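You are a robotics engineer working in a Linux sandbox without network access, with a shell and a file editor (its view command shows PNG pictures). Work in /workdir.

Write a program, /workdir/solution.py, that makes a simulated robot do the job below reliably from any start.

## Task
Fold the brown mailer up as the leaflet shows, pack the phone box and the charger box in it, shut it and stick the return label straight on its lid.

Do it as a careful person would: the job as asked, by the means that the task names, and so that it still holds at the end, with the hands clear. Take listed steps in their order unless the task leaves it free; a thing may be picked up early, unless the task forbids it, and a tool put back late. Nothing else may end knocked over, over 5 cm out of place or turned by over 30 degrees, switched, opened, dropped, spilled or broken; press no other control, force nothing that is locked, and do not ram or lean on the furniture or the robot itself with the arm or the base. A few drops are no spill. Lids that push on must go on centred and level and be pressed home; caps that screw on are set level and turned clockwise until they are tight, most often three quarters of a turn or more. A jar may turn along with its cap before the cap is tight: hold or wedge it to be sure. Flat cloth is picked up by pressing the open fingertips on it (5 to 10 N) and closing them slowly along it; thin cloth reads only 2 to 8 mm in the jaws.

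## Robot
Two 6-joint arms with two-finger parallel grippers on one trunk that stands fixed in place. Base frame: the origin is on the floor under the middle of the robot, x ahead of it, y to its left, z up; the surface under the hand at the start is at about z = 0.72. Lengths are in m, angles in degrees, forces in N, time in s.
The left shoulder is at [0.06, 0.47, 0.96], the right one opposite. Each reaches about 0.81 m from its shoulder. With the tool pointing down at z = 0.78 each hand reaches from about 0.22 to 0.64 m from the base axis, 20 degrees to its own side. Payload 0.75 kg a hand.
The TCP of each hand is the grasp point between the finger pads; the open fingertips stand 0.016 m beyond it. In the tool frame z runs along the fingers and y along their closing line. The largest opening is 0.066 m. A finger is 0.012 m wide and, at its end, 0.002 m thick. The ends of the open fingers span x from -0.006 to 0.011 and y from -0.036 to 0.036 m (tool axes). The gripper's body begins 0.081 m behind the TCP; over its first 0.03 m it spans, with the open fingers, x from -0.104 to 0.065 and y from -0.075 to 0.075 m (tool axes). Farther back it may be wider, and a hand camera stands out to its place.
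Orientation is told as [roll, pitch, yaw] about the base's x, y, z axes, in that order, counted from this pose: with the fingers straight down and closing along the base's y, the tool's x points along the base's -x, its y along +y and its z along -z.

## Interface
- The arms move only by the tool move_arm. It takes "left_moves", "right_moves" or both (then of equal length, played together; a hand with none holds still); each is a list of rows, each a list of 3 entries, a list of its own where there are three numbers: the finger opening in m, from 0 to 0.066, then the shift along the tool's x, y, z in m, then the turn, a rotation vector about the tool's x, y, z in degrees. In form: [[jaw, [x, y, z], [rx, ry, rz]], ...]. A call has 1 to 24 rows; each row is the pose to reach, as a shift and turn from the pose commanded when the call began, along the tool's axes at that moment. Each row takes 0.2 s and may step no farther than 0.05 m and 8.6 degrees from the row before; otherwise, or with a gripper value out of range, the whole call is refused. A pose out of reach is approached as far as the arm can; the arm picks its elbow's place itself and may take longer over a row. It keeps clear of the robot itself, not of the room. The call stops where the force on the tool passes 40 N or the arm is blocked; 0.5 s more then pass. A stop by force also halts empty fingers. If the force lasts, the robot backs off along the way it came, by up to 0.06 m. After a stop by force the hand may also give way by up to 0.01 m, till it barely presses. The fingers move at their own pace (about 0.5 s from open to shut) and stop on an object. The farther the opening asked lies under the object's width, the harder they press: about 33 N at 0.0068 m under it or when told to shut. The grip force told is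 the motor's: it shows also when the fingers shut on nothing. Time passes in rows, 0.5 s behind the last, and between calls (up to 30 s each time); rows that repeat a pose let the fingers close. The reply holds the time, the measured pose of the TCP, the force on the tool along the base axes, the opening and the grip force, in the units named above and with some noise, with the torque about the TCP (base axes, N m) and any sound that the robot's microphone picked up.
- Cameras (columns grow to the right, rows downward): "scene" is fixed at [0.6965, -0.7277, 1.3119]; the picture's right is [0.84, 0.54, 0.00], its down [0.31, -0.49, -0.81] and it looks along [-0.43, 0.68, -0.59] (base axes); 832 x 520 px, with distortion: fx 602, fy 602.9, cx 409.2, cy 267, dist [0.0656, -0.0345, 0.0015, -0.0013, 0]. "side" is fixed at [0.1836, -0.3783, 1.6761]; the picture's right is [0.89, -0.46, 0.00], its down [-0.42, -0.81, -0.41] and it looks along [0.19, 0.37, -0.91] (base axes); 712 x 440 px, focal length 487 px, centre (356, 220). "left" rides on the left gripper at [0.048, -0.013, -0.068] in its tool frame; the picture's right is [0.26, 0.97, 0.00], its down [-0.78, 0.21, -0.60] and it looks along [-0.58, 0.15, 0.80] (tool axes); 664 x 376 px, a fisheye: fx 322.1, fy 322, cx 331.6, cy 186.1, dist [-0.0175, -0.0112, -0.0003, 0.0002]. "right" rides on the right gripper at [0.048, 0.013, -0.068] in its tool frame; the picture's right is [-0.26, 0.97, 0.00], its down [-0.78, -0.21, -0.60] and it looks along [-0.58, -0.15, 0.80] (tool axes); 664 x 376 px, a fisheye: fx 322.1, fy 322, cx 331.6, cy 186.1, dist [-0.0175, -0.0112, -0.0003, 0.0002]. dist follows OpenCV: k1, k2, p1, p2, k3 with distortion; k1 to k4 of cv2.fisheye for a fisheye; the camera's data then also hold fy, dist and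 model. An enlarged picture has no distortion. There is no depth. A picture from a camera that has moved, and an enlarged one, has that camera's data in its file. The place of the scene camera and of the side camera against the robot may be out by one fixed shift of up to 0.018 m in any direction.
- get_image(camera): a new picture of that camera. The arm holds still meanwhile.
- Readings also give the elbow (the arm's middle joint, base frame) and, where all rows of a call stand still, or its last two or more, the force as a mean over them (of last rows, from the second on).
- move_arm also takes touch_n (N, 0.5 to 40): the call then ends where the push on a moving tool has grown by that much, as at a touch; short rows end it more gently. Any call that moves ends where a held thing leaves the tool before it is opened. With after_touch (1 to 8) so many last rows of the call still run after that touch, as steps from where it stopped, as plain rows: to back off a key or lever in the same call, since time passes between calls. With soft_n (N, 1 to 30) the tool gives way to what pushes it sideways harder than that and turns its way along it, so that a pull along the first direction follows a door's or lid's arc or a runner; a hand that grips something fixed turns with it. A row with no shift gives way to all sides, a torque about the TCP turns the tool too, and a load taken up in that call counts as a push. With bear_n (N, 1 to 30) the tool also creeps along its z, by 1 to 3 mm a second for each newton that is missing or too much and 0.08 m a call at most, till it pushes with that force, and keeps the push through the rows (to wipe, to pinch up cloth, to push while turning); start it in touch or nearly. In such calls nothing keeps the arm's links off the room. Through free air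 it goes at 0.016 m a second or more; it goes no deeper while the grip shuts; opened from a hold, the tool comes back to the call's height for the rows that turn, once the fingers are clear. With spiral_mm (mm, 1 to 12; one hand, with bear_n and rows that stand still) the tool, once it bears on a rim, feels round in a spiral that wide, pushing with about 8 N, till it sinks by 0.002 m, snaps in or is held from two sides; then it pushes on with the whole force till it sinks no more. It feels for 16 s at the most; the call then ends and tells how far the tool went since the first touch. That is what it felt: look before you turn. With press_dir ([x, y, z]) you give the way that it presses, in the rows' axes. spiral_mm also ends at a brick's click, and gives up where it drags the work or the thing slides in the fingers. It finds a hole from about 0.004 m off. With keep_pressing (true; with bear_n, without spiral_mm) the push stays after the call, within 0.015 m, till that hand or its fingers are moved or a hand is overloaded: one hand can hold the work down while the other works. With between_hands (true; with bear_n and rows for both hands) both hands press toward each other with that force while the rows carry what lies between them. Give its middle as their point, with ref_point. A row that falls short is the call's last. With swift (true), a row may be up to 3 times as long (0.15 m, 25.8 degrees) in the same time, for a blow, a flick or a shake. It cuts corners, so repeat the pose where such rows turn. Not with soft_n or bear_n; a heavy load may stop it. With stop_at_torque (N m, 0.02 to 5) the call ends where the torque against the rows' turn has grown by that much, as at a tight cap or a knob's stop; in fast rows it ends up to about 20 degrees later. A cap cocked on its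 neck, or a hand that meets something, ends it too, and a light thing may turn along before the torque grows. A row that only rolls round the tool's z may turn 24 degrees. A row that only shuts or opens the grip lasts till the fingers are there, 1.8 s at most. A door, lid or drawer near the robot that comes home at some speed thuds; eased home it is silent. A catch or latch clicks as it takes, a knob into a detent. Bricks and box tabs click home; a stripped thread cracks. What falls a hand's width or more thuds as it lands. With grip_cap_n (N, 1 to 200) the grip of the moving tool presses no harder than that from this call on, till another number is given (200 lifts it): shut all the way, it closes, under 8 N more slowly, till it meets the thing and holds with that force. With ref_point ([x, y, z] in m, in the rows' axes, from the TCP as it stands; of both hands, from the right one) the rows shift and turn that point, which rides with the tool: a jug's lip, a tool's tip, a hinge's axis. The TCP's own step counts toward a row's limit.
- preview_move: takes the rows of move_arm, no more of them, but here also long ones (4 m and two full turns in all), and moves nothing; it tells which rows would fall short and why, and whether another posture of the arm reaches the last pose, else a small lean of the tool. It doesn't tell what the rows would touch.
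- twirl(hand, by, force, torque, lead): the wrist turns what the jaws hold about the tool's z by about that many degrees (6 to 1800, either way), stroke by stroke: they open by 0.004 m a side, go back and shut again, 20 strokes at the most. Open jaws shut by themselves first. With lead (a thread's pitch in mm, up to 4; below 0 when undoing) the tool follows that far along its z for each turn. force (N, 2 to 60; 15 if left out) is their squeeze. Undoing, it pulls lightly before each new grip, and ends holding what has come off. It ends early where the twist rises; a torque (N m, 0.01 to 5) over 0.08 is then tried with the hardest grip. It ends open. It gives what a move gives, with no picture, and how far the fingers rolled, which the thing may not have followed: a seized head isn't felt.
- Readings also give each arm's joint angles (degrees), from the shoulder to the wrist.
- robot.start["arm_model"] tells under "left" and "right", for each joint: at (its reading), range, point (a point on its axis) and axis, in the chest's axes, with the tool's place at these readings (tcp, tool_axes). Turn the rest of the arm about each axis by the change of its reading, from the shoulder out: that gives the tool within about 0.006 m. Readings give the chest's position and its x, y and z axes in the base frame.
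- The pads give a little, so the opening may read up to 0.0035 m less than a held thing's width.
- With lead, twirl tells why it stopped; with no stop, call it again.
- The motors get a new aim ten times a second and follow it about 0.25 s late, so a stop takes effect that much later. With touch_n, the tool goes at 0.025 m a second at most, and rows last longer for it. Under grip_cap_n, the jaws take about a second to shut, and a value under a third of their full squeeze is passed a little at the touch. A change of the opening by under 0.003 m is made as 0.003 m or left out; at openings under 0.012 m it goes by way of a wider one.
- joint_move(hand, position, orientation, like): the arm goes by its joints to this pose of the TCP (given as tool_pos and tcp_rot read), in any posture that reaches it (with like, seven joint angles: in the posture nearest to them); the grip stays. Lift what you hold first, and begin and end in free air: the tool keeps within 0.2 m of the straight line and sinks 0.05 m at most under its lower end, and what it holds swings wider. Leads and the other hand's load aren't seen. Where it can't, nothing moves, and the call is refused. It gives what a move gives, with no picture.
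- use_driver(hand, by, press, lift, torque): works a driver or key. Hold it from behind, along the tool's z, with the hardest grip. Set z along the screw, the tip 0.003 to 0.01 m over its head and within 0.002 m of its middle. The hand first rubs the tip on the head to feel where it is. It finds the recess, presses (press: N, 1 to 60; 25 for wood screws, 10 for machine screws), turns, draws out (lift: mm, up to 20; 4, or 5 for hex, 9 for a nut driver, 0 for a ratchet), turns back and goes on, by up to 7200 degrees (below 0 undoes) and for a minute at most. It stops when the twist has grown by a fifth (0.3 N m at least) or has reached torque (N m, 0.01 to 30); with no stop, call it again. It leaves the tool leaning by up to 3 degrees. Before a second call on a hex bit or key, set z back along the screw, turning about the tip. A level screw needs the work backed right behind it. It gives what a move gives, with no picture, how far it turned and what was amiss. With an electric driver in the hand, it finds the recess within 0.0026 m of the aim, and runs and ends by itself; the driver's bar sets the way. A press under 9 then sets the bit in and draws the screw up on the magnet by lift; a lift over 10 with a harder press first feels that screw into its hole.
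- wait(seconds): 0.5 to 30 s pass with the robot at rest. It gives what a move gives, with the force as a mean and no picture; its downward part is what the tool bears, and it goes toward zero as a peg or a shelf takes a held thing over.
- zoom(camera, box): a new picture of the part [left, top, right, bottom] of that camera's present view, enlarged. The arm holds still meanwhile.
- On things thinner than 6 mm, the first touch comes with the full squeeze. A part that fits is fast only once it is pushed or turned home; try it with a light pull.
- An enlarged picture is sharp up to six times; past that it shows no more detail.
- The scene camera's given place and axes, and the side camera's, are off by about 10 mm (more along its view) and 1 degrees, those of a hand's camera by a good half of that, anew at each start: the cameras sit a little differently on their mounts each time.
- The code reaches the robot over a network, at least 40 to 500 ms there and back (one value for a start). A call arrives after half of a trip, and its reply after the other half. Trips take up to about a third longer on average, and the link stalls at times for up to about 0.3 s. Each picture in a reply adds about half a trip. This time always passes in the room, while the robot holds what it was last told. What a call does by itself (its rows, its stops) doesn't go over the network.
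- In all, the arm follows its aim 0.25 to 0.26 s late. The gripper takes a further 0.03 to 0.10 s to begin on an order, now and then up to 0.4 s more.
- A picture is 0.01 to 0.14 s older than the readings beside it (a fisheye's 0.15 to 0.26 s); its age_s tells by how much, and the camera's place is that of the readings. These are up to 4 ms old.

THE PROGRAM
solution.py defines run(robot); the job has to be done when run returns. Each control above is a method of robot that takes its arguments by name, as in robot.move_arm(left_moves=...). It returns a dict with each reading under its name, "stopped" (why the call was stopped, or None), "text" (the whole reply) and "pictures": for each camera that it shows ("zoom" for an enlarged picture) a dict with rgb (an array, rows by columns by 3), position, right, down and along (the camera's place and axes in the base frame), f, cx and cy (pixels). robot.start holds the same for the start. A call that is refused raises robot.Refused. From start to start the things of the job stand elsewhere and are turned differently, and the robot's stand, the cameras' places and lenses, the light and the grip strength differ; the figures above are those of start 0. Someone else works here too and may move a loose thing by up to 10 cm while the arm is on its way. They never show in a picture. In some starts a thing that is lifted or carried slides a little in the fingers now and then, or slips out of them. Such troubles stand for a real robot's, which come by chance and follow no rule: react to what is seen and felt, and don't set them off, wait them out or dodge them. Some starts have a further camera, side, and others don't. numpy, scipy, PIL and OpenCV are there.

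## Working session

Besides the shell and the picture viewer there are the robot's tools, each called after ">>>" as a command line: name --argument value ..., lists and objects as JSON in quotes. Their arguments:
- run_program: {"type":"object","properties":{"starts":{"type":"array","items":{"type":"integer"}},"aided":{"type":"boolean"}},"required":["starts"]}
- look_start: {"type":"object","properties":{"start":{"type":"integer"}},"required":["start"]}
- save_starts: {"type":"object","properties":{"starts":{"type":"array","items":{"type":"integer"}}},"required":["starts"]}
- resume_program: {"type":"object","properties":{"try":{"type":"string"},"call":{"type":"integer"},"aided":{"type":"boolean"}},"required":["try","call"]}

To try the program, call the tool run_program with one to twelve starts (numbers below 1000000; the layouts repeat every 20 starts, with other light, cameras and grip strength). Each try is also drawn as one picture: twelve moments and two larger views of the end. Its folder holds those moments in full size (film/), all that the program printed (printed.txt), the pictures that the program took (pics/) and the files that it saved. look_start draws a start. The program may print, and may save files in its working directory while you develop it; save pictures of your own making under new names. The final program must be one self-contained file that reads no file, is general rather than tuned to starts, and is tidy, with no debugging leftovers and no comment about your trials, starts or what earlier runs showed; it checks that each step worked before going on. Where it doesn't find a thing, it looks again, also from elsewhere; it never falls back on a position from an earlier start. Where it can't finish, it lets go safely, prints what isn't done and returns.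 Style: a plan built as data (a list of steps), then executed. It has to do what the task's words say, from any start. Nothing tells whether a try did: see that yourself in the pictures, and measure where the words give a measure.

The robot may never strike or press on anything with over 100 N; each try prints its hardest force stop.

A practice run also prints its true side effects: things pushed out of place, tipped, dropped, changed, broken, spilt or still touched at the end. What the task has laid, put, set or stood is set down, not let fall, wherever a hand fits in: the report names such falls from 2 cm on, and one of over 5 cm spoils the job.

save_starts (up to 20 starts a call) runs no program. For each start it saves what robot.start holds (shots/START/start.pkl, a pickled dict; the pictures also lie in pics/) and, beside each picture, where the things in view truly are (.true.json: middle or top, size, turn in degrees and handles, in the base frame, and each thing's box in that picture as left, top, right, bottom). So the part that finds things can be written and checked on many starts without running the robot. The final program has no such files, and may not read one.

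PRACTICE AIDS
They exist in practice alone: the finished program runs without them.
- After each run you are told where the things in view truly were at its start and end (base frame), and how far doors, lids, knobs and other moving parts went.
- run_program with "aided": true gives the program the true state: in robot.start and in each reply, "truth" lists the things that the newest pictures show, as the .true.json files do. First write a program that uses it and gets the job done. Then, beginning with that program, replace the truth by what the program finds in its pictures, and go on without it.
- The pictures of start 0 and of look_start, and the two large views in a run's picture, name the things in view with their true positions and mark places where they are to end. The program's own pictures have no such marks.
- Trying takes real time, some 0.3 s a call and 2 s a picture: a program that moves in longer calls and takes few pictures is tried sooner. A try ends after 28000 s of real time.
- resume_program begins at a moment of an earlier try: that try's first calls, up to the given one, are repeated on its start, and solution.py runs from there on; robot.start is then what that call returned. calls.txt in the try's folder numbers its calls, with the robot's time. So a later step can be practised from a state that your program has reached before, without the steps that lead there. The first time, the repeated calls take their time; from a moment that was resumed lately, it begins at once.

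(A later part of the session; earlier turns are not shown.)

```bash
cd /workdir/src; cat c_model.py f_strokes.py
```

```text
# ---------------------------------------------------------------- the mailer

CARD = 2.8
Panel = namedtuple('Panel', 'parent hinge axis outline')


def cut_blank():
    """The panels of the flat blank, each after its parent."""
    def whole(half):
        return half + [(u, -v) for u, v in half[::-1]]

    notch = [(-104.2, 1), (-105.5, 5.5), (-109.2, 9.3), (-114.7, 11.2)]
    tuck = [(225.1, 82.5), (255.5, 82.5), (264.2, 80.9), (271.3, 76), (276.1, 69.1), (277.9, 61)]
    ear = [(59.6, 94.9), (112.9, 94.9), (111, 121.9), (97.1, 146.5), (63.7, 146.5), (59.6, 142.7)]
    wing = [(117.8, 87.2), (218.6, 87.2), (200.7, 136.7), (164.2, 136.7), (153, 130.4),
            (138.5, 120.4), (128.1, 110.5), (122, 102.3), (118.6, 94.6)]
    outer = [(56.5, 98.2), (57.8, 104), (57.8, 157.3)]
    top = [(53.6, 157.3), (53.4, 164.1)]
    inner = [(53.4, 164.1), (50.5, 220.2), (41, 220.2), (38.2, 222.9), (20.7, 222.9), (18.2, 220.2)]
    outer, top, inner = (p + [(-u, v) for u, v in p[::-1]] for p in (outer, top, inner))
    panels = {'base': (None, (0, 0), (0, 0), whole([(-56.5, 98.2), (56.5, 98.2)])),
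              'front': ('base', (-56.5, 0), (0, 1), whole(notch + [(-114.7, 94.9), (-56.5, 94.9)])),
              'back': ('base', (56.5, 0), (0, -1), whole([(56.5, 94.9), (115.3, 94.9)])),
              'lid': ('back', (115.3, 0), (0, -1), whole([(115.3, 87.2), (225.1, 87.2)])),
              'tuck': ('lid', (225.1, 0), (0, -1), whole(tuck))}
    for tag, side in (('L', 1), ('R', -1)):
        for name, parent, hinge, outline in (
                ('front_ear', 'front', 94.9, [(-u, v) for u, v in ear]),
                ('back_ear', 'back', 94.9, ear), ('wing', 'lid', 87.2, wing),
                ('outer', 'base', 98.2, outer), ('top', 'outer' + tag, 157.3, top),
                ('inner', 'top' + tag, 164.1, inner)):
            panels[name + tag] = (parent, (0, side * hinge), (side, 0), np.multiply(outline, (1, side)))
    return {name: Panel(parent, np.r_[hinge, 0.], np.r_[axis, 0.], np.array(outline, float))
            for name, (parent, hinge, axis, outline) in panels.items()}


PANELS = cut_blank()
SLOTS = [np.array([(17.6, 89.2), (41.4, 89.2), (41.4, 93.7), (17.6, 93.7)]) * (a, b)
         for a in (1, -1) for b in (1, -1)]


def fold(angles):
    """For each panel, the pose that takes the flat blank's mid-plane to the mailer's frame."""
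    frames = {'base': pose([0, 0, CARD / 2])}
    for name, panel in PANELS.items():
        if panel.parent:
            R = rot(panel.axis * rad(angles.get(name, 0.)))
            frames[name] = frames[panel.parent] @ pose(panel.hinge - R @ panel.hinge, R)
    return frames


def along(outline, step, phase=0.5):
    """Points along a closed outline, and the outward normal at each."""
    points, normals = [], []
    turning = np.sign(cv2.contourArea(np.float32(outline), oriented=True))
    for a, b in zip(outline, np.roll(outline, -1, 0)):
        count = max(1, round(norm(b - a) / step))
        points += [a + (b - a) * (i + phase) / count for i in range(count)]
        normals += [turning * unit(b - a)[::-1] * (1, -1)] * count
    return tuple(np.c_[p, np.zeros(len(p))] for p in (points, normals))


# ---------------------------------------------------------------- strokes

class Way:
    """A waypoint of the left hand in the mailer's frame; the right hand takes its mirror image.

    The tip of one finger (1 or -1; 0 for the middle between them) lies at p when the fingers
    are jaw apart. grip is the opening asked for, and push the force that the tip is to exert.
    """

    def __init__(self, p, R, jaw=0, finger=0, grip=None, push=(0, 0, 0)):
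        self.p, self.R, self.jaw, self.finger = np.array(p, float), R, jaw, finger
        self.grip, self.push = jaw if grip is None else grip, push

    def but(self, shift=(0, 0, 0), back=0, jaw=None, **changes):
        """The same waypoint without its push, shifted, drawn back along the fingers or otherwise changed."""
        way = Way(self.p + shift - back * self.R[:, 2], self.R, self.jaw, self.finger, self.grip)
        if jaw is not None:
            way.jaw = way.grip = jaw
        vars(way).update(changes)
        return way

    def offset(self, side):
        return TIP + [0, side * self.finger * (self.jaw / 2 + 1) / 1e3, 0]

    def pose(self, side):
        M = np.diag([1., side, 1.])
        return at_tip(M @ self.p / 1e3, M @ self.R @ M, self.offset(side))


Move = namedtuple('Move', 'who verb ways options')
OWN, OTHER, BOTH = (1,), (-1,), (1, -1)
LOOKOUT = Way((0, 250, 170), lean(0, 0, 270), 66)
BYPASS = 245                                # a box in the hand passes the wings this far to the left
HOLD_FLAT = {'front': Way((35, 25, 2.8), lean(0, 25, 90), 50), 'back': Way((0, 207, 2.8), lean(0, 9, 90), 50)}
HOLD_BASE = Way((-12, 27, 3.2), lean(-4, 24, 200))
HOLD_WALL = Way((-15, 92, 61.5), lean(0, 36))


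def move(verb, *ways, who=OWN, **options):
    return [Move(who, verb, ways, options)]


def perch(way):
    """Where a hand turns to a waypoint's orientation, clear of everything."""
    return Way((-15, 195, 145), way.R, way.grip)


def reach(*ways, who=OWN, flip=False):
    return (move('turn', perch(ways[0]), who=who, flip=flip)
            + move('go', *ways, who=who, step=25, hold=1) + move('settle', who=who))


def leave(*ways, who=OWN):
    return move('go', *ways, perch(ways[-1]), who=who, step=30) + move('relax', who=who)


def touch(way, force, who=OWN):
    """Lower a fingertip onto a surface, and count heights from there."""
    return (move('go', way, who=who, step=4) + move('go', way.but(push=(0, 0, -force)), who=who, hold=1)
            + move('ground', who=who))


def press(way, force, who=OWN):
    return (reach(way.but((0, 10, 95)), way.but((0, 0, 7)), who=who) + touch(way, min(force, 7), who)
            + move('go', way.but(push=(0, 0, -force)), who=who, hold=1) + move('arrive', who=who, within=8))


def skim(start, end, flip):
    """Feel for the table beside a raised flap, and slide a fingertip under the flap just clear of the table."""
    return (reach(start.but((0, 0, 64)), start.but((0, 0, 6)), flip=flip) + touch(start, 4)
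            + move('go', start.but((0, 0, 4)), hold=1) + move('settle') + move('go', end.but((0, 0, 4)), step=5))


def release(way, who=OWN):
    return move('go', way, way.but((0, 0, 12)), who=who, step=10) + leave(way.but((0, 10, 95)), who=who)


def held(stroke, hold, force):
    """A stroke during which the other hand holds the mailer down."""
    return stroke[:1] + press(hold, force, OTHER) + stroke[1:] + release(hold, OTHER)


def mirrored(stroke):
    return [step._replace(who=tuple(-w for w in step.who)) for step in stroke]


def on_panel(name, point, **angles):
    """A point of the flat blank, and its panel's axes, with the mailer folded to these angles."""
    frame = fold(angles)[name]
    return apply(frame, point), frame[:3, :3]


def tow_by_pressing(u, v, *slopes):
    """Slide the flat blank under the fingertips of both hands."""
    enter, part = [], []
    for who, slope in zip((OWN, OTHER), slopes):
        way = Way((u, v, CARD), lean(15, slope, 270))
        enter += press(way, 11, who)
        part += release(way, who)
    return enter + move('tow', who=BOTH, drag=5, slip=0.12, step=5, turn=1.5) + part


def tow_by_wall(angle, slope):
    """Slide the mailer by its front wall."""
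    p, R = on_panel('front', (-100, 45, 0), front=angle)[0], ry(rad(max(angle, 91)))
    free = Way(p, R @ tool((-np.cos(rad(slope)), np.sin(rad(slope)), 0), UP), 30)
    grip = free.but(jaw=0)
    return (reach(free.but(back=70), free.but(back=22)) + move('go', free, step=8, hold=1) + move('go', grip, hold=4)
            + move('feel', least=0.5, most=6) + move('go', grip.but((0, 0, 2))) + move('tow', step=7, turn=2)
            + move('settle') + move('go', free, hold=3) + leave(free.but(back=70)))


def tow_by_corners(slope):
    """Slide the folded mailer with the fingers of each hand astride one of two opposite corners."""
    enter, part = [], []
    for who, end in ((OWN, 1), (OTHER, -1)):
        outward = np.array([end, 1, 0]) / np.sqrt(2)
        astride = Way((58 * end, 99.5, 45) - 9 * outward, lean(0, slope, 270 - 45 * end), 34)
        free = astride.but(22 * outward)
        enter += reach(free.but((0, 25, 70)), free, who=who) + move('go', astride, who=who, step=5, hold=1)
        part += move('go', free, who=who, step=8) + leave(free.but((0, 25, 70)), who=who)
    return enter + move('tow', who=BOTH, squeeze=6, step=5, turn=1.5) + part


def tow_options(angles):
    """The (stroke, side) options for towing the mailer as it is folded, the best one first."""
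    if angles['lid'] > 30:
        return [(tow_by_corners(slope), side) for slope in (25, 35) for side in (1, -1)]
    if angles['front'] > 60:
        return [(tow_by_wall(angles['front'], slope), side) for slope in (8, 24) for side in (1, -1)]
    return [(tow_by_pressing(*point, *slopes), 1) for point in ((85, 120), (30, 125), (170, 110))
            for slopes in ((8, 8), (0, 22), (22, 0), (22, 22))]


def pinch_stroke(u, edge, top=30, spin=0):
    """One fingertip bears on the card while the other takes a flap by its edge and raises it."""
    finger = 1 if spin else -1
    ways = [Way((u, edge - 62, CARD), lean(0, -a, spin), 61 - 5 * (a / 50) ** 2, finger, push=(0, 0, -9))
            for a in (-2.4, 0, 3, 7, 12, 18, 24, 30, 36) if a <= top]
    end = ways[-1].but(jaw=66)
    return (press(ways[0].but(jaw=66), 9) + move('pinch', *ways)
            + move('go', end.but((0, 0, 12)), step=5, grip_cap_n=200) + leave(end.but((0, 15, 90))))


# The wall's angle, its ear's bend, and how far the hand is turned toward the wall's top.
WALL_KEYS = {'front': ((45, 36, 26), (70, 20, 42), (90, 0, 47), (105, -7, 47), (120, -13, 47),
                       (135, -18, 47), (152, -26, 47), (164, -33, 47)),
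             'back': ((45, 26, 24), (70, 12, 30), (90, 0, 30), (105, -5, 30), (120, -12, 30),
                      (135, -19, 30), (152, -28, 30))}


def ear_grip(wall, angle, bend, turn):
    sign = 1 if wall == 'back' else -1
    wrist = np.array([sign * np.sin(rad(turn)), np.cos(rad(turn)), 0])
    p, R = on_panel(wall + '_earL', np.array([sign * 86, 120, -2.4]) - 6 * wrist,
                    **{wall: angle, wall + '_earL': bend})
    return Way(p, R @ tool(wrist, -UP), 3, 1, grip=0, push=(0, 0, min(0, 90 - angle) / 15))


def take_flat_wall(wall, turn):
    """Slide a finger under a wall's raised ear, grip the ear and start the wall upward."""
    grip = ear_grip(wall, 0, 46, turn)
    out = unit(-grip.R[:, 2] * [1, 1, 0])
    under = [Way(grip.p * [1, 1, 0] + out * d + UP, grip.R, 66, 1) for d in (43, 5)]
    rising = ear_grip(wall, 20, 44 if wall == 'front' else 39, turn + (WALL_KEYS[wall][0][2] - turn) / 3)
    return (skim(*under, wall == 'back') + move('go', grip.but(grip=3), step=5) + move('go', grip, hold=3)
            + move('feel', least=0.5, most=6),
            move('go', rising, *[ear_grip(wall, *key) for key in WALL_KEYS[wall][:2]], step=8, turn=5))


def take_standing_wall(wall, angle, bend):
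    """Grip the ear of a wall that is part of the way up."""
    grip = ear_grip(wall, angle, bend, WALL_KEYS[wall][1][2])
    open_ = grip.but(jaw=36, finger=0)
    return (reach(open_.but(back=50), open_, flip=wall == 'back') + move('go', grip, hold=4)
            + move('feel', least=0.5, most=6), [])


def wall_stroke(wall, take, rise):
    """Take a wall by its ear, bend it well past upright and let the crease set."""
    over = [ear_grip(wall, *key) for key in WALL_KEYS[wall][2:]]
    free = over[0].but(jaw=30, finger=0)
    return held(take + rise + move('go', *over, step=8, turn=5, hold=2) + move('dwell', seconds=30)
                + move('go', *over[-2::-1], step=8, turn=6) + move('go', free, hold=2) + leave(free.but(back=50)),
                HOLD_FLAT[wall], 12)


# The sweeping fingertip (u, v, z) and the opening, on the way in and on the way out.
EAR_KEYS = {'back': (((60, 131, 26, 8), (41, 127, 29, 22), (28, 116, 33, 38), (22, 100, 37, 47), (23, 86, 33, 47),
                      (30, 74, 26, 35), (40, 66, 22, 24), (47, 65, 21, 16)),
                     ((43, 65, 21, 16), (37, 66, 22, 21), (27, 74, 24, 29), (21, 84, 26, 32), (21, 94, 28, 46))),
            'front': (((62, 131, 22, 8), (41, 127, 26, 22), (28, 116, 31, 38), (22, 100, 36, 48), (23, 86, 33, 48),
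                       (30, 74, 26, 33), (41, 67, 22, 18), (48, 65, 22, 11)),
                      ((41, 65, 22, 11), (34, 67, 22, 18), (26, 74, 24, 26), (21, 84, 26, 31), (21, 94, 28, 46)))}


def ear_stroke(wall, angle, bend):
    """One finger sweeps an ear round and squeezes it to its wall; the other backs the wall."""
    sign = 1 if wall == 'back' else -1
    corner = on_panel(wall + '_earL', (sign * 100, 146.5, 0), **{wall: angle, wall + '_earL': min(bend, 0)})[0]

    def way(u, v, z, jaw, slant=0.):
        wrist = (slant - 0.24, 0.8, 0.55) if wall == 'back' else (slant, 0.7, 0.7)
        return Way((sign * u, v, z), tool(wrist, np.array([1., 0, 0])), jaw, -sign)

    inward, outward = EAR_KEYS[wall]
    first = way(max(abs(corner[0]), 58) + 23, 134, 28, 4, 0.16)
    return (reach(first.but(back=50), first, flip=True)
            + move('go', way(*inward[0], 0.07), *[way(*key) for key in inward[1:]], step=10, hold=2)
            + move('go', *[way(*key) for key in outward], step=12) + leave(way(*outward[-1]).but(back=70)))


def lift_stroke():
    """Slide a finger under a flat side and raise it."""
    R = lean(8, 45, 180)
    under = [Way((-28, v, 1), R, 50, -1) for v in (232, 207)]
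    lift = [Way((-28, 98 + r * np.cos(rad(a)), r * np.sin(rad(a))), R, 50, -1)
            for a, r in ((15, 105), (35, 103), (55, 102), (75, 100), (95, 97), (108, 93))]
    return (skim(*under, True) + move('go', *lift, step=15, hold=1) + move('go', *lift[-2:2:-1], step=20)
            + leave(lift[3].but(back=50)))


# The rolling fingertip (v, z), the hand's lean, the opening, and the force outward and downward.
ROLL_KEYS = {'over': ((196, 76, 38, 16, 0, 0), (168, 74, 38, 16, 0, 0), (142, 82, 38, 16, 0, 0),
                      (118, 85, 38, 24, 0, 0), (100, 85, 38, 36, -1, 0), (88, 81, 36, 44, -3, 2),
                      (81, 72, 33, 42, -3, 5), (80, 63, 30, 32, -2, 8), (80, 55, 27, 21, -2, 10)),
             'ease': ((79, 60, 26, 26, 0, 2), (71, 59, 22, 38, 0, 1), (68, 53, 20, 42, 0, 3)),
             'again': ((138, 95, 42, 66, 0, 0), (88, 88, 45, 66, 0, 0), (66, 85, 45, 66, 0, 0), (53, 77, 40, 62, 0, 0),
                       (57, 61, 30, 50, 0, 2), (62, 50, 20, 42, 0, 3)),
             'down': ((67, 45, 15, 38, 0, 4), (67, 34, 10, 32, 0, 5), (71, 23, 3, 30, 1, 2), (80, 21, -2, 26, 3, -4))}


def roll_stroke(creased=False):
    """Push a raised side upright, roll its inner wall over, and squeeze and draw it into the slots.

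    If the inner wall hangs inward already, it is the outer finger that pushes the side upright.
    """
    def squeeze(slope, z, force, grip=0):
        return Way((-28, 90, z), lean(9, slope, 180), 8.4, 1, grip=grip, push=(0, 0, -force))

    def draw(grip):
        return (move('go', squeeze(-2, 18, grip - 1), hold=8, grip_cap_n=grip)
                + move('go', squeeze(-2, 18, 2), squeeze(-2, 18, 0, 14), hold=2))

    over, ease, again, down = ([Way((-28, v, z), lean(9, slope, 180), jaw, 1, push=(0, out, -force))
                                for v, z, slope, jaw, out, force in keys] for keys in ROLL_KEYS.values())
    first, *ways = again if creased else over
    stroke = reach(first.but((0, 10, 45)), first, flip=True) + move('go', *ways, step=7, turn=4, hold=2)
    if not creased:
        stroke += move('dwell', seconds=10) + move('go', *ease, step=5, hold=1)
    rocking = sum((move('go', squeeze(*key), turn=3, hold=2)
                   for key in ((-2, 24, -2, 24), (-2, 25, -3), (7, 25, -3), (1, 24, -2))), [])
    stroke += (move('go', *down, step=6, hold=1) + move('go', squeeze(1, 23, -4), step=4, hold=3)
               + 3 * move('if', test=lambda drive, arm: arm.width > 0.0096, then=rocking) + draw(13))
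    for grip in (19, 25, 25):
        anew = move('go', squeeze(-2, 29, 0, 14), hold=1) + move('go', squeeze(-2, 29, 0), hold=5, grip_cap_n=grip)
        stroke += move('if', test=lambda drive, arm: not drive.clicks, then=anew + draw(grip))
    free = Way((-28, 78, 19), lean(9, 0, 180), 36, 1)
    return (stroke + move('go', free, step=4, hold=2, grip_cap_n=200)
            + leave(free.but((0, 0, 75)), free.but((0, 40, 100), R=over[0].R)))


def seat_stroke(force=25):
    """Press on a rolled wall so that its tabs click home."""
    way = Way((-24, 89.5, 62), lean(-6, 3, 270))
    return press(way, force) + move('dwell', seconds=1) + release(way)


def pick_ways(R):
    """In a frame under a box's middle: where the hand's camera sees the box, and where the hand grips it."""
    return Way(18 * UP - R @ (-47, 0, 99), R, 66), Way((0, 0, 4 + 33 * abs(R[2, 1])), R, 66)


def holding(width):
    return move('feel', least=width - 6, most=width + 4)


def pick_stroke(R, width):
    """Grip a box that lies on the table, and lift it."""
    above, way = pick_ways(R)
    return (move('go', above, way.but((0, 0, 30)), step=20, hold=1) + move('settle') + move('go', way, step=8, hold=1)
            + move('arrive', within=11) + move('settle') + move('go', way.but(grip=0), hold=4) + holding(width)
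            + move('go', way.but((0, 0, 30), grip=0), above.but(grip=0), step=15, hold=1) + holding(width))


def slide_stroke(slope, shift):
    """Press on a box and slide it by a shift, in a frame under its middle."""
    start = Way((0, 0, 18), lean(slope))
    end, above = start.but(shift), (50 * np.sin(rad(slope)), 0, 120)
    return (move('turn', start.but(above), flip=False) + move('go', start.but((0, 0, 12)), step=15, hold=1)
            + move('settle') + move('go', start, start.but(push=(0, 0, -5)), step=4, hold=1)
            + move('go', end.but(push=(0, 0, -5)), step=6, hold=1)
            + move('go', end, end.but((0, 0, 12)), end.but(above), step=12) + move('relax'))


def return_stroke(R, beside):
    """Set the box in the hand back where it was taken from."""
    above, way = pick_ways(R)
    return (move('turn', beside.but(grip=0), flip=False) + move('go', above.but(grip=0), way.but((0, 0, 30), grip=0))
            + move('go', way.but((0, 0, 2), grip=0), step=6, hold=1) + move('go', way, hold=3)
            + move('go', way.but((0, 0, 30)), above, beside))


def put_stroke(way):
    """Set the box in the hand down inside the mailer."""
    beside, above = (way.but(p=np.array(p, float)) for p in ((-30, BYPASS, 110), (-20, 0, 110)))
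    opening = way.jaw + 6
    free = way.but(jaw=opening)
    return (move('turn', beside, flip=False) + holding(way.jaw) + move('go', above, way.but(back=65), step=15, hold=1)
            + move('arrive', within=14) + move('settle') + holding(way.jaw)
            + move('go', way.but(back=12), step=8, hold=1) + move('arrive', within=14) + move('settle')
            + move('go', way, step=3, hold=1) + move('go', free, hold=3) + move('go', free.but(back=60), step=10)
            + move('go', above.but(jaw=opening), beside.but(jaw=opening), step=30) + move('relax'))


# For each box: where it is put, gripped across its width or, turned by a quarter, across its length.
PUTS = {'phone': [Way((8, 0, 10), lean(-12, 0, 270), 58, grip=0)],
        'charger': [Way((-3, 0, 25), lean(-5, 0, 270), 40, grip=0), Way((2, 0, 26), lean(-9, 0, 270), 56, grip=0)]}


def wing_grip(lid, wing, jaw=3, grip=0):
    p, R = on_panel('wingL', (195.3, 115.2, 0), back=88, lid=lid, wingL=wing)
    return Way(p, R @ tool((np.cos(rad(8)), np.sin(rad(8)), 0), -UP), jaw, grip=grip)


def on_lid(lid, R, r=92, v=20):
    return Way(on_panel('lid', (115.3 + r, v, -2.5), back=91, lid=lid)[0], R)


def wing_stroke(lid=0, left=0, right=0):
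    """Fold both wings in, and lower the lid until the side walls hold them."""
    off, downward = wing_grip(48, 93, 16, 16), [on_lid(a, lean(8, 28, 270)) for a in (48, 58, 68, 78, 88)]

    def take(who, wing):
        open_ = wing_grip(lid, wing, 50, 50)
        return (move('turn', open_.but((0, 25, 0), back=90), who=who, flip=False)
                + move('go', open_.but(back=30), open_, who=who, step=15, hold=1) + move('settle', who=who)
                + move('go', wing_grip(lid, wing), who=who, hold=5) + move('feel', who=who, least=0.5, most=6))

    def let_go(who):
        return (move('go', off, who=who, hold=2) + move('go', off.but(back=25), who=who, step=10)
                + move('go', off.but((0, 25, 50), back=25), who=who, step=20) + move('relax', who=who))

    inward = [wing_grip(0, a) for a in range(16, 97, 16) if a > min(left, right, 90)]
    return (take(OWN, left) + take(OTHER, right) + move('go', *inward, who=BOTH, step=8, turn=6, hold=1)
            + move('go', *[wing_grip(a, 96) for a in range(8, 49, 8)], who=BOTH, step=8, turn=4, hold=2)
            + let_go(OWN) + move('go', downward[0].but((5, 90, 60)), downward[0].but((15, 0, 15)), step=20, hold=1)
            + move('go', downward[0], step=6, hold=1) + let_go(OTHER)
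            + move('go', off.but((0, 110, 60), back=25), who=OTHER) + press(HOLD_WALL, 15, OTHER)
            + move('go', *downward[1:], downward[-1].but(push=(0, 0, -4)), step=6, hold=2) + move('dwell', seconds=5)
            + move('go', downward[3], downward[1], step=8) + leave(downward[1].but((0, 10, 60)))
            + release(HOLD_WALL, OTHER))


def tuck_grip(lid, tuck, jaw=3, grip=0):
    p, R = on_panel('tuck', (253.1, 72, 0), back=91, lid=lid, tuck=tuck)
    return Way(p, R @ tool((0, 1, 0), UP), jaw, grip=grip)


def crease_stroke(lid=65, tuck=0, dwell=8):
    """Take the tuck flap from the side and bend it past square."""
    open_, free = tuck_grip(lid, tuck, 44, 44), tuck_grip(44, 62, 14, 14)
    keys = [key for key in ((54, 22), (44, 45), (37, 68), (34, 90), (34, 110)) if key[1] > tuck + 10]
    return (reach(open_.but((0, 0, 25), back=70), open_.but(back=30), open_, flip=True)
            + move('go', tuck_grip(lid, tuck), hold=5) + move('feel', least=0.5, most=6)
            + move('go', *[tuck_grip(*key) for key in keys], step=6, turn=5, hold=1) + move('dwell', seconds=dwell)
            + move('go', tuck_grip(40, 80), tuck_grip(44, 62), step=6, turn=5) + move('go', free, hold=3)
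            + move('go', free.but(back=25), step=8) + leave(free.but((0, 0, 25), back=70)))


def corner_grip(lid, tuck, jaw, s, inward, down, v=-42):
    """One fingertip on the tuck flap, s from its crease, and the other on the lid."""
    p = on_panel('tuck', (225.1 + s, v, -2.5), back=91, lid=lid, tuck=tuck)[0]
    hinge = on_lid(lid, DOWN, 0, v).p
    d = unit(on_lid(lid, DOWN, 50, v).p - hinge)
    foot = (p - hinge) @ d
    q = hinge + d * (foot - np.sqrt(jaw ** 2 - norm(p - hinge) ** 2 + foot ** 2))
    return Way(p, lean(-deg(np.arctan2(q[2] - p[2], q[0] - p[0])), 24, 270), jaw, -1, push=(inward, 0, -down))


def tuck_stroke():
    """Squeeze the tuck flap under the lid and steer its edge in behind the front wall."""
    ways = [corner_grip(*key) for key in (
        (46, 58, 66, 40, 0, 0), (50, 76, 66, 42, 0.5, 0), (52, 92, 62, 42, 1, 0), (53, 108, 56, 40, 1.5, 0),
        (53, 122, 50, 38, 2, 0), (59, 119, 48, 33, 1.5, 1), (65, 114, 48, 28, 1, 2), (70, 108, 50, 24, 1, 4),
        (76, 101, 52, 19, 0, 5))]
    free = ways[-1].but((-8, 0, 3), jaw=66)
    return (reach(ways[0].but((0, 60, 50)), ways[0].but((0, 0, 15)))
            + move('go', *ways[:5], step=5, turn=4, hold=2) + move('settle')
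            + move('go', *ways[5:], step=4, turn=3, hold=2) + move('relax')
            + move('go', free, step=5, hold=1) + leave(free.but((0, 0, 55)), free.but((0, 80, 65))))


def shut_stroke(force=15):
    """Press the lid down."""
    ways = [on_lid(a, lean(0, 14, 270), v=0) for a in (66, 70, 80, 89)]
    return (reach(ways[0].but((0, 20, 55)), ways[0].but((0, 0, 15))) + move('go', *ways[1:], step=5, hold=1)
            + move('go', ways[-1].but(push=(0, 0, -force)), hold=3) + release(ways[-1]))


# How the label is held: the hand's turn from the label's axis, and where the fingertips lie on it.
Hold = namedtuple('Hold', 'turn u v')
LABEL_END = 31                              # u and v count from this far before the label's middle


def label_grip(p, slope, hold, jaw):
    """The label's near end, at p, between fingers that lie one above the other."""
    R = ry(rad(slope)) @ rx(rad(max(0, hold.turn - 60) / 3))
    wrist = -np.cos(rad(hold.turn)), np.sin(rad(hold.turn)), 0
    return Way(p + R @ (hold.u, hold.v, 0), R @ tool(wrist, -UP), jaw)


def aside(way, distance):
    """A waypoint drawn back, on the level, from the label."""
    return way.but(-distance * unit(way.R[:, 2] * [1, 1, 0]))


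def peel_stroke(hold, slope, flip):
    """Take the label by the end that overhangs the feeder, in a frame under the label's middle."""
    way = label_grip((-LABEL_END, 0, 74.5 + 10 * np.tan(rad(slope))), slope, hold, 28)
    before = aside(way, 26)
    return (move('turn', before.but((0, 0, 80)), flip=flip) + move('go', before, step=15, hold=1) + move('settle')
            + move('go', way, step=8, hold=1) + move('settle') + move('go', way.but(jaw=0), hold=5)
            + move('go', way.but((0, 0, 25), jaw=0), step=5) + move('go', way.but((0, 0, 90), jaw=0), step=15))


def show_stroke(hold, flip, v=22):
    """Hold the label over the lid, and bring the other hand's camera to face it."""
    way, viewer = label_grip((-15, v, 136), 38, hold, 0), Way((70, -v + 5, 165), lean(-6, 22, 180), 66)
    return (move('turn', way.but((0, 0, 25)), flip=flip) + move('go', way, step=12, hold=1) + move('settle')
            + move('turn', viewer.but((-30, 150, 0)), who=OTHER, flip=False) + move('go', viewer, who=OTHER, hold=1))


def stick_stroke(hold, v=22):
    """Lay the label on the lid, far end first; the other hand pins it while the fingers slide out."""
    ways = [label_grip((u, v, 61 + max(z, hold.turn / 4.5)), slope, hold, 0) for u, z, slope in (
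        (-15, 75, 38), (-15, 50, 38), (-19, 40, 37), (-24, 28, 35), (-28, 16, 33), (-30, 10, 32))]
    pin, free = Way((22, -v, 61), lean(12, 25, 270)), ways[-1].but(jaw=10)
    return (move('go', Way((40, 150, 165), lean(-6, 22, 180), 66), who=OTHER)
            + move('go', *ways[:2], step=12, hold=1) + move('settle')
            + move('go', *ways[2:], step=4, hold=1) + press(pin, 9, OTHER) + move('go', free, hold=4)
            + move('go', aside(free, 24), step=3, hold=1) + move('go', aside(free, 28).but((0, 0, 70)), step=15)
            + release(pin, OTHER))


def smooth_stroke(v=22):
    """Dab the label down all over with both fingertips."""
    dabs = [Way((0, v + across, 61), lean(0, 15, 270), jaw) for jaw, across in ((18, 15), (18, -15), (58, -15), (58, 15))]
    stroke = reach(dabs[0].but((0, 0, 60)), dabs[0].but((0, 0, 8)))
    for dab in dabs:
        stroke += move('go', dab.but((0, 0, 8)), dab, dab.but(push=(0, 0, -10)), step=6, hold=2)
        stroke += move('go', dab, dab.but((0, 0, 10)), step=8)
    return stroke + leave(dabs[-1].but((0, 0, 70)))
```

```bash
cd /workdir/src; cat h_job.py
```

```text
# ---------------------------------------------------------------- the job

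TAG = {1: 'L', -1: 'R'}
ROLLED = {'outer': 89.5, 'top': 90, 'inner': 89.5, 'front_ear': 89.5, 'back_ear': 89.5}
PACKED_TOP = {'phone': 0.021, 'charger': 0.039}
LID_TOP = 0.061
FINISH = (0.39, 0.)                         # where the mailer lies best once its walls stand
FINISHING = wing_stroke() + mirrored(show_stroke(Hold(0, 0, 0), False) + stick_stroke(Hold(0, 0, 0)))
SURE = 0.7                                  # the likeness from which a thing counts as seen
SEARCH = ((0.45, 0.25), (0.33, 0.33), (0.56, 0.3), (0.54, 0.1), (0.3, 0.12), (0.42, -0.05))
Grasp = namedtuple('Grasp', 'cost frame R put')


class Job:
    """What is known of the table, and the steps of the work."""

    def __init__(self, robot):
        self.robot, self.drive = robot, Driver(robot)
        self.arms = self.drive.arms
        self.box, self.angles, self.locked = planar(0.31, 0, 0), dict.fromkeys(HINGES, 0.), set()
        self.things, self.bounds, self.achieved, self.expected = {}, None, set(), {}
        self.hold, self.flips = None, ()

    # Looking.

    def lookout(self, side, rise=0):
        x, y, yaw = xy_yaw(self.box)
        frame = planar(np.clip(x, 0.31, 0.44), np.clip(y, -0.16, 0.16), np.clip(yaw, -0.2, 0.2))
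        self.drive.perform(move('turn', LOOKOUT.but((0, 0, rise)), flip=False), side, frame)

    def both_views(self):
        for side in TAG:
            self.lookout(side)
        return self.drive.photos(*self.arms.values())

    def look(self, **expected):
        """See where the mailer and the loose boxes lie and how the mailer is folded. Returns the views."""
        free = [name for name in HINGES if name not in self.locked]
        expected = {name: angle for name, angle in expected.items() if name in free}
        for _ in range(3):
            views, before = self.both_views(), self.box
            tracker = Tracker(views, self.box, self.angles, expected,
                              [name for name in free if name in expected or abs(self.angles[name]) > 3])
            x = tracker.follow()
            if tracker.misfit(x) > 0.015:
                box, angles = tracker.unpack(x)
                tracker = Tracker(views, self.box, self.angles, expected, free)
                x = tracker.search(np.r_[xy_yaw(box), [angles[name] for name in free]])
            self.box, angles = tracker.unpack(x)
            if tracker.misfit(x) < 0.05:
                self.angles = angles
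                if apart(self.box, before)[0] < 0.04:
                    self.notice(views)
                    return views
        raise Trouble('the mailer does not look as it should')

    def note(self, name, T):
        self.things[name] = Thing(T, SIZES[name])
        if name == 'label':
            self.things['feeder'] = Thing(T @ pose([0.043, 0, 0]), (0.118, 0.12, 0.075))

    def notice(self, views):
        """Keep track of the boxes that are still to be packed."""
        for name in PACKED_TOP.keys() - self.achieved:
            likeness, T = best_spot(views, name, TABLE + SIZES[name][2], (0.45, 0.25), 0.3)
            if likeness > SURE and not self.inside(T):
                self.note(name, T)

    def inside(self, T):
        return (np.abs((inv(self.box) @ T)[:2, 3]) < (0.05, 0.085)).all()

    def peer(self, side, point, z):
        """A view of a point from high above."""
        out = (np.r_[point, 0] - shoulder(side)) * (1, 1, 0)
        height = TABLE + 0.235 - z
        tips = shoulder(side) * (1, 1, 0) + unit(out) * np.clip(norm(out) - 0.6 * height, 0.2, 0.47) + (z + height) * UP
        arm = self.arms[side]
        self.drive.swing(arm, Aim(at_tip(tips, rz(np.arctan2(out[1], out[0])) @ DOWN), 0.066, np.zeros(3)))
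        return self.drive.photos(arm)[0]

    def find(self, name):
        """Look for a thing where it was last seen, and then all over its side of the table."""
        side, z = -1 if name == 'label' else 1, TABLE + SIZES[name][2]
        hints = [self.things[name].pose[:2, 3]] if name in self.things else []
        self.lookout(side, 65)
        for hint in hints + [np.multiply(point, (1, side)) for point in SEARCH]:
            for _ in range(2):
                likeness, T = spot(self.peer(side, hint, z), name, z, hint, 0.22)
                if likeness < SURE or self.inside(T):
                    break
                if norm(T[:2, 3] - hint) < 0.03:
                    self.note(name, T)
                    return self.lookout(side, 65)
                hint = T[:2, 3]
        self.lookout(side, 65)
        raise Trouble(f'the {name} is not to be seen')

    # Making room and working.

    def make_room(self, options, ideal, fee=25, handicap=6, errand=None, **folds):
        """Lay the mailer where one of the (stroke, side) options has room, and return its index."""
        def plan(things):
            planner = Planner(self.arms, things, self.bounds, errand)
            return planner, planner.best(sweeps, tows, xy_yaw(self.box), np.r_[ideal, 0], fee, handicap)

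        def obstacle(cost):
            """A loose box that is worth sliding out of the way, and the shift."""
            for name in sorted(PACKED_TOP.keys() & self.things.keys()):
                planner, choice = plan([thing for other, thing in self.things.items() if other != name])
                needs, now = [(sweeps[choice.option], choice.place)], xy_yaw(self.box)
                if choice.tow is not None:
                    needs += [(tows[choice.tow], place) for place in np.linspace(now, choice.place, 5)]
                extra, shift = planner.parking(self.things[name], Sweep([], 1, self.angles), now, needs)
                if choice.cost + extra + 25 < cost:
                    return name, shift

        sweeps = [Sweep(stroke, side, self.angles, {**self.angles, **folds}) for stroke, side in options]
        holds = tow_options(self.angles)
        tows = [Sweep(stroke, side, self.angles) for stroke, side in holds]
        for fee in (fee, fee + 25, fee + 50, fee + 80, np.inf):
            choice = plan(list(self.things.values()))[1]
            if choice.cost > 70 and errand is None and fee < np.inf and (found := obstacle(choice.cost)):
                self.slide(*found)
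                self.look()
                choice = plan(list(self.things.values()))[1]
            if choice.tow is None:
                return choice.option
            goal = planar(*choice.place, self.box[2, 3])
            self.drive.perform(*holds[choice.tow], self.box, goal)
            self.box = goal
            self.look()

    def effort(self, stroke, side, frame):
        """The cost of a stroke away from the mailer, as to reach, the robot's stand and the table."""
        sweep, place = Sweep(stroke, side), xy_yaw(frame)
        return 4 * shortfall(sweep.leeway(place, self.arms), 7) + 3 * shortfall(sweep.margins(place[None], self.bounds)[0, 0], 8)

    @staticmethod
    def errand(stroke, side, frame):
        return apply(frame, Sweep(stroke, side).points / 1e3)

    def slide(self, name, shift):
        """Slide a box over the table with the left hand."""
        self.find(name)
        T = self.things[name].pose
        frames = [planar(*T[:2, 3], azimuth) for azimuth in (self.outward(name), 0)]
        options = [(slope, slide_stroke(slope, shift @ frame[:3, :3] * 1e3), frame)
                   for frame in frames for slope in range(-60, 41, 10)]
        _, stroke, frame = min(options, key=lambda key: self.effort(key[1], 1, key[2]) + abs(key[0] + 20) / 10)
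        if self.locked:
            self.make_room([([], 1)], FINISH, errand=self.errand(stroke, 1, frame))
        self.drive.perform(stroke, 1, frame)
        self.note(name, pose(shift) @ T)
        self.find(name)

    def work(self, stroke, side, **expected):
        """Play a stroke, and look at what it has done."""
        self.expected = expected
        self.drive.perform(stroke, side, self.box)
        return self.look(**expected)

    def folded(self, **least):
        return all(self.angles[name] >= angle for name, angle in least.items())

    def back_off(self, let_go=True):
        """Draw both hands out of the work."""
        for arm in sorted(self.arms.values(), key=lambda arm: norm(arm.row.aim.push)):
            for _ in range(3):
                T, jaw = arm.pose(), arm.row.aim.jaw
                arm.relax()
                if apply(T, TIP)[2] > TABLE + 0.11:
                    break
                if let_go and arm.grip > 3 and arm.width > 0.001:
                    jaw = min(0.066, arm.width + 0.012)
                back = pose(-0.05 * T[:3, 2]) @ T
                above = pose(UP * max(0, TABLE + 0.14 - apply(back, TIP)[2])) @ back
                for poses, options in (([pose(0.002 * UP) @ T], {'hold': 2, 'grip_cap_n': 200}), ([back, above], {})):
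                    aims = [Aim(X, jaw, np.zeros(3)) for X in poses]
                    self.drive.attempt(self.drive.move, {arm: aims}, step=15, **options)

    # The steps.

    def survey(self):
        """Find the flat blank, and calibrate the arms and their cameras on it."""
        for arm in self.arms.values():
            arm.calibration = np.zeros(21)
            arm.stay(0.066)
        views = self.both_views()
        self.box, share = find_blank(views)
        if share < 0.5:
            self.box, share = find_blank(views + [View(self.robot.get_image(camera='scene')['pictures']['scene'])])
        views = []
        for side, arm in self.arms.items():
            for T in survey_poses(side, self.box[1, 3]):
                self.drive.move({arm: [Aim(T, 0.066, np.zeros(3))]}, step=45, turn=8)
                views += self.drive.photos(arm)
            self.lookout(side)
        for least in (0, 5):
            sightings = [(view, seen) for view in views if (seen := sight_blank(view, self.box)) is not None]
            if not sightings or min(sum(view.arm is arm for view, _ in sightings) for arm in self.arms.values()) < least:
                raise Trouble('the blank is not where it was first seen')
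            self.box, misses = calibrate(self.arms, sightings, self.box)
        fitted = self.box
        for arm in self.arms.values():
            arm.stay(0.066)
        self.look()
        if np.percentile(misses, 80) > 0.002 or apart(fitted, self.box)[0] > 0.004:
            raise Trouble('the views of the blank do not agree')
        self.achieved.add('survey')

    def find_things(self):
        for name in SIZES.keys() - self.things.keys():
            self.find(name)
        blank = apply(self.box, card_points({}) / 1e3)
        self.bounds = Bounds(min(RIGHT_Y, self.things['label'].pose[1, 3] - 0.015),
                             max(blank[:, 1].max(), *(thing.rim()[:, 1].max() for thing in self.things.values())),
                             max(PLATFORM_X, blank[:, 0].min()) + 0.03)

    def raise_wall(self, wall):
        ears = {side: f'{wall}_ear{TAG[side]}' for side in TAG}
        if self.angles[wall] > 35:
            pinch = []
            takes = [(take_standing_wall(wall, self.angles[wall], self.angles[ears[side]]), side) for side in TAG]
        else:
            pinch = pinch_stroke(82 if wall == 'back' else -80, 146.5)
            turns = (10, -8) if wall == 'back' else (-10,)
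            takes = [(take_flat_wall(wall, turn), side) for side in TAG for turn in turns]
        options = [(pinch + wall_stroke(wall, *take), side) for take, side in takes]
        take, side = takes[self.make_room(options, (0.32, 0.04), **{wall: 150})]
        if pinch:
            self.work(pinch, side, **{ears[side]: 12})
            if self.angles[ears[side]] < 6:
                raise Trouble('the ear has not come up')
        self.work(wall_stroke(wall, *take), side, **{wall: 86, ears[side]: -3, ears[-side]: -10})

    def loosen_side(self, side):
        stroke = pinch_stroke(-20, 220.2, 36, 180)
        self.make_room([(stroke, side)], (0.35, 0.04 * side))
        self.work(stroke, side, **{'inner' + TAG[side]: 11})

    def fold_ears(self, side):
        def stroke(walls):
            sweeps = (ear_stroke(wall, self.angles[wall], self.angles[ears[wall]]) for wall in walls)
            return held(sum(sweeps, []), HOLD_BASE, 20)

        ears = {wall: f'{wall}_ear{TAG[side]}' for wall in ('back', 'front')}
        walls = [wall for wall, ear in ears.items() if self.angles[ear] < 76]
        choices = [(walls, lift_stroke() + roll_stroke())] * (side > 0) + [(walls, []), (walls[:1], [])]
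        options = [(stroke(walls) + ahead, side) for walls, ahead in choices]
        walls = choices[self.make_room(options, (0.355, 0.03 * side), handicap=35)][0]
        self.work(stroke(walls), side, **{ears[wall]: 86 for wall in walls})

    def lift_side(self, side):
        options = [(held(lift_stroke() + ahead, HOLD_BASE, 20), side) for ahead in (roll_stroke(), [])]
        self.make_room(options, (0.355, 0.03 * side), 50 if side > 0 else 25, 35)
        self.work(options[1][0], side, **{'outer' + TAG[side]: 48})

    def roll_side(self, side):
        def upright():
            return self.drive.clicks or self.folded(**{outer: 80}) and self.angles[top] + self.angles[inner] > 155

        rolled = {name + TAG[side]: angle for name, angle in ROLLED.items()}
        outer, top, inner, *ears = rolled
        if not upright():
            if not self.folded(**{outer: 25}):
                if not self.folded(**dict.fromkeys(ears, 60)):
                    self.fold_ears(side)
                self.lift_side(side)
            roll = held(roll_stroke(self.angles[top] + self.angles[inner] > 75), HOLD_BASE, 20)
            self.make_room([(roll + seat_stroke(), side)], (0.355, 0.03 * side), 50)
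            self.work(roll, side, **rolled)
        for force in (25, 32):
            if not upright():
                raise Trouble('the inner wall has not stayed down')
            self.work(seat_stroke(force), side, **rolled)
            if self.drive.clicks:
                break
        if upright():
            if self.locked:
                rolled.update(front=89.3, back=89.3)
            self.angles.update(rolled)
            self.locked.update(rolled)

    def outward(self, name):
        """The direction (radians) in which a thing lies from the left shoulder."""
        return np.arctan2(*(self.things[name].pose[:3, 3] - shoulder(1))[1::-1])

    def grasps(self, name):
        """Ways to take a box, leaning as far as reach demands."""
        (x, y, yaw), azimuth = xy_yaw(self.things[name].pose), self.outward(name)
        to_read = inv(self.arms[1].error(self.arms[1].q))
        for quarter, put in enumerate(PUTS[name]):
            frame = planar(x, y, azimuth + (yaw + (quarter + 1) * np.pi / 2 - azimuth) % np.pi - np.pi / 2)
            toward = np.sign(frame[:3, :3].T @ rz(azimuth) @ (0, -1, 0))
            for pitch, roll in product(range(0, 13, 4), (0, 4, 8)):
                R = ry(rad(pitch) * toward[1]) @ rx(rad(roll) * toward[0]) @ DOWN
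                spare = min(leeway(postures(1, to_read @ frame @ way.pose(1))[0]) for way in pick_ways(R))
                yield Grasp(4 * shortfall(spare, 5) + 0.5 * pitch + roll + 6 * quarter, frame, R,
                            put.but(R=put.R @ ry(-rad(pitch) * toward[1])))

    def grasp(self, name):
        return min(self.grasps(name), key=lambda grasp: grasp.cost)

    def draw_near(self, name):
        """Bring a box within easy reach of the left hand, and clear of the robot's stand."""
        for _ in range(3):
            x = self.things[name].pose[0, 3]
            if x < 0.265:
                self.slide(name, np.array([0.3 - x, 0, 0]))
            elif self.grasp(name).cost > 32:
                self.slide(name, rz(self.outward(name)) @ (-0.07, 0, 0))

    def bypass(self, grasp):
        """The waypoint, in a grasp's frame, by which the hand keeps clear of the mailer's wing."""
        above, to_box = pick_ways(grasp.R)[0], inv(self.box) @ grasp.frame
        return above.but(to_box[1, :3] * max(0, BYPASS - apply(to_box, above.p / 1e3)[1] * 1e3))

    def sight_box(self, name):
        """Bring the left hand over a box, and return the grasp for where it lies now."""
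        grasp = self.grasp(name)
        beside, above = self.bypass(grasp), pick_ways(grasp.R)[0]
        self.drive.perform(move('turn', beside, flip=False) + move('go', above), 1, grasp.frame)
        likeness, T = spot(self.drive.photos(self.arms[1])[0], name, TABLE + SIZES[name][2], grasp.frame[:2, 3], 0.06)
        if likeness < 0.6 or apart(T, self.things[name].pose)[0] > 0.02:
            self.drive.perform(move('go', beside), 1, grasp.frame)
            self.find(name)
            raise Trouble(f'the {name} box has moved')
        self.note(name, T)
        return self.grasp(name)

    def is_packed(self, name, views):
        likeness, T = best_spot(views, name, self.box[2, 3] + PACKED_TOP[name], self.box[:2, 3], 0.1)
        return likeness > (0.5 if name == 'phone' else 0.65) and self.inside(T)

    def put_back(self, grasp):
        """If the left hand still holds a box, set it down where it was taken from."""
        arm = self.arms[1]
        if arm.width > 0.03 and arm.grip > 5:
            self.back_off(let_go=False)
            gap = BYPASS / 1e3 - apply(inv(self.box) @ arm.pose(), TIP)[1]
            self.drive.move({arm: [Aim(pose(self.box[:3, 1] * max(gap, 0)) @ arm.pose(), 0, np.zeros(3))]})
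            self.drive.perform(return_stroke(grasp.R, self.bypass(grasp)), 1, grasp.frame)

    def pack(self, name):
        if not self.is_packed(name, self.look()):
            self.draw_near(name)
            grasp = self.grasp(name)
            errand = self.errand(pick_stroke(grasp.R, grasp.put.jaw), 1, grasp.frame)
            self.make_room([(put_stroke(grasp.put) + FINISHING, 1)], FINISH, errand=errand)
            grasp = self.sight_box(name)
            fetch = pick_stroke(grasp.R, grasp.put.jaw) + move('go', self.bypass(grasp).but(grip=0))
            try:
                self.drive.perform(fetch, 1, grasp.frame)
                self.drive.perform(put_stroke(grasp.put), 1, self.box)
            except (Trouble, self.robot.Refused):
                self.put_back(grasp)
                raise
            if not self.is_packed(name, self.look()) and self.drive.attempt(self.find, name):
                raise Trouble(f'the {name} box lies outside the mailer')
        self.achieved.add(name)
        del self.things[name]

    def wings_in(self):
        return self.folded(lid=36, wingL=72, wingR=72)

    def fold_wings(self):
        self.make_room([(FINISHING, 1)], FINISH)
        stroke = wing_stroke(*(self.angles[name] for name in ('lid', 'wingL', 'wingR')))
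        self.work(stroke, 1, lid=65, wingL=88, wingR=88)

    def crease_tuck(self):
        def stroke():
            return crease_stroke(self.angles['lid'], self.angles['tuck'])

        if not self.wings_in():
            self.fold_wings()
        if not self.wings_in():
            raise Trouble('the wings have not stayed in')
        self.make_room([(held(stroke() + tuck_stroke(), HOLD_WALL, 20), 1)], FINISH)
        self.work(held(stroke(), HOLD_WALL, 20), 1, lid=46, tuck=59)

    def tuck_in(self):
        if self.angles['lid'] > 54 or not self.wings_in():
            self.crease_tuck()
        self.work(held(tuck_stroke(), HOLD_WALL, 20), 1, lid=78, tuck=99)

    def shut_lid(self):
        self.work(shut_stroke(), 1, lid=91, tuck=88)

    def label_skew(self, views):
        """The angle (degrees) by which the label lies askew on the lid; None if it is not there."""
        likeness, T = best_spot(views, 'stuck label', self.box[2, 3] + LID_TOP, self.box[:2, 3], 0.08)
        return (deg(xy_yaw(inv(self.box) @ T)[2]) + 90) % 180 - 90 if likeness > 0.55 else None

    def sight_label(self, hold):
        """See with the left hand's camera how the right hand really holds the label."""
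        hand = self.arms[-1].pose()
        normal = hand[:3, 1] * np.sign(hand[2, 1])
        between_fingers = pose(apply(hand, TIP), np.c_[hand[:3, 2], np.cross(normal, hand[:3, 2]), normal])
        level, view = planar(0.4, 0, 0), self.drive.photos(self.arms[1])[0]
        view.as_read, view.arm = level @ inv(between_fingers) @ view.pose(), None
        middle = apply(level, rz(-rad(hold.turn)) @ (LABEL_END - hold.u, hold.v, 0) / 1e3)
        likeness, T = spot(view, 'label', TABLE, middle, 0.03)
        if likeness > 0.45:
            u, v, turn = xy_yaw(inv(T) @ level) * (1e3, 1e3, deg(1))
            if abs(turn - hold.turn) < 30:
                return Hold(turn, u + LABEL_END, -v)
        return hold

    def peel_label(self):
        def cost(hold, slope, flip):
            stroke = peel_stroke(hold, slope, flip)
            return (self.effort(stroke, -1, frame) + 3 * shortfall(Sweep(stroke, -1).points[:, 2].min(), 30)
                    + 0.3 * hold.turn + abs(slope - 22))

        frame = planar(*xy_yaw(self.things['label'].pose))
        holds = [Hold(turn, 0, turn / 4.5) for turn in range(0, 91, 15)]
        hold, slope, flip = min(product(holds, (16, 22, 28, 34), (False, True)), key=lambda key: cost(*key))
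        peel = peel_stroke(hold, slope, flip)
        options = [(show_stroke(hold, flip) + stick_stroke(hold) + smooth_stroke(), -1) for flip in (False, True)]
        self.flips = [(False, True), (True, False)][self.make_room(options, FINISH, errand=self.errand(peel, -1, frame))]
        self.hold = hold
        self.drive.perform(peel, -1, frame)

    def lay_label(self):
        """Take the label from the feeder, unless it still clings to the fingers, and lay it on the lid."""
        if self.drive.attempt(self.find, 'label'):
            self.peel_label()
        if not any(self.drive.attempt(self.drive.perform, show_stroke(self.hold, flip), -1, self.box)
                   for flip in self.flips):
            raise Trouble('the label cannot be brought to the lid')
        return self.work(stick_stroke(self.sight_label(self.hold)), -1)

    def stick_label(self):
        if self.label_skew(self.look()) is None and self.label_skew(self.lay_label()) is None:
            raise Trouble('the label is not on the lid')
        skew = self.label_skew(self.work(smooth_stroke(), -1))
        if skew is None:
            raise Trouble('the label has not stayed on the lid')
        if abs(skew) > 5:
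            print(f'The label lies {abs(skew):.0f} degrees askew.')
        self.achieved.add('label')

    def carry_out(self, step):
        """Try a step until it is done, and tell whether it is."""
        self.drive.clicks = 0
        for _ in range(step.tries):
            if step.done(self):
                break
            self.expected = {}
            try:
                step.act(self, *step.arguments)
            except (Trouble, self.robot.Refused) as trouble:
                print(f'While trying to {step.title}: {trouble}')
                self.back_off()
                if 'survey' in self.achieved:
                    self.drive.attempt(self.look, **self.expected)
        return step.done(self)


Step = namedtuple('Step', 'title act arguments done tries', defaults=(5,))
PLAN = [
    Step('find the mailer', Job.survey, (), lambda job: 'survey' in job.achieved),
    Step('find the boxes and the label', Job.find_things, (), lambda job: job.bounds is not None, 2),
    Step('raise the front wall', Job.raise_wall, ('front',), lambda job: job.folded(front=79)),
    Step('raise the back wall', Job.raise_wall, ('back',), lambda job: job.folded(back=78)),
    Step('loosen the left side', Job.loosen_side, (1,), lambda job: job.folded(innerL=6)),
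    Step('loosen the right side', Job.loosen_side, (-1,), lambda job: job.folded(innerR=6)),
    Step('fold the right ears in', Job.fold_ears, (-1,), lambda job: job.folded(front_earR=76, back_earR=76), 6),
    Step('fold the left ears in', Job.fold_ears, (1,), lambda job: job.folded(front_earL=76, back_earL=76), 6),
    Step('lift the left side', Job.lift_side, (1,), lambda job: job.folded(outerL=25)),
    Step('roll the left side over', Job.roll_side, (1,), lambda job: 'topL' in job.locked),
    Step('lift the right side', Job.lift_side, (-1,), lambda job: job.folded(outerR=25)),
    Step('roll the right side over', Job.roll_side, (-1,), lambda job: 'topR' in job.locked),
    Step('pack the phone box', Job.pack, ('phone',), lambda job: 'phone' in job.achieved, 6),
    Step('pack the charger box', Job.pack, ('charger',), lambda job: 'charger' in job.achieved, 6),
    Step('fold the wings in', Job.fold_wings, (), lambda job: job.folded(lid=45, wingL=76, wingR=76)),
    Step('crease the tuck flap', Job.crease_tuck, (), lambda job: job.folded(tuck=45)),
    Step('tuck the flap in', Job.tuck_in, (), lambda job: job.folded(lid=67, tuck=80)),
    Step('shut the lid', Job.shut_lid, (), lambda job: job.folded(lid=86, tuck=60), 3),
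    Step('stick the label on', Job.stick_label, (), lambda job: 'label' in job.achieved, 3),
]


def run(robot):
    job = Job(robot)
    for k, step in enumerate(PLAN):
        if not job.carry_out(step):
            job.back_off()
            print('Not done: ' + '; '.join(step.title for step in PLAN[k:]) + '.')
            return
    print('The mailer is folded, packed, shut and labelled.')
```

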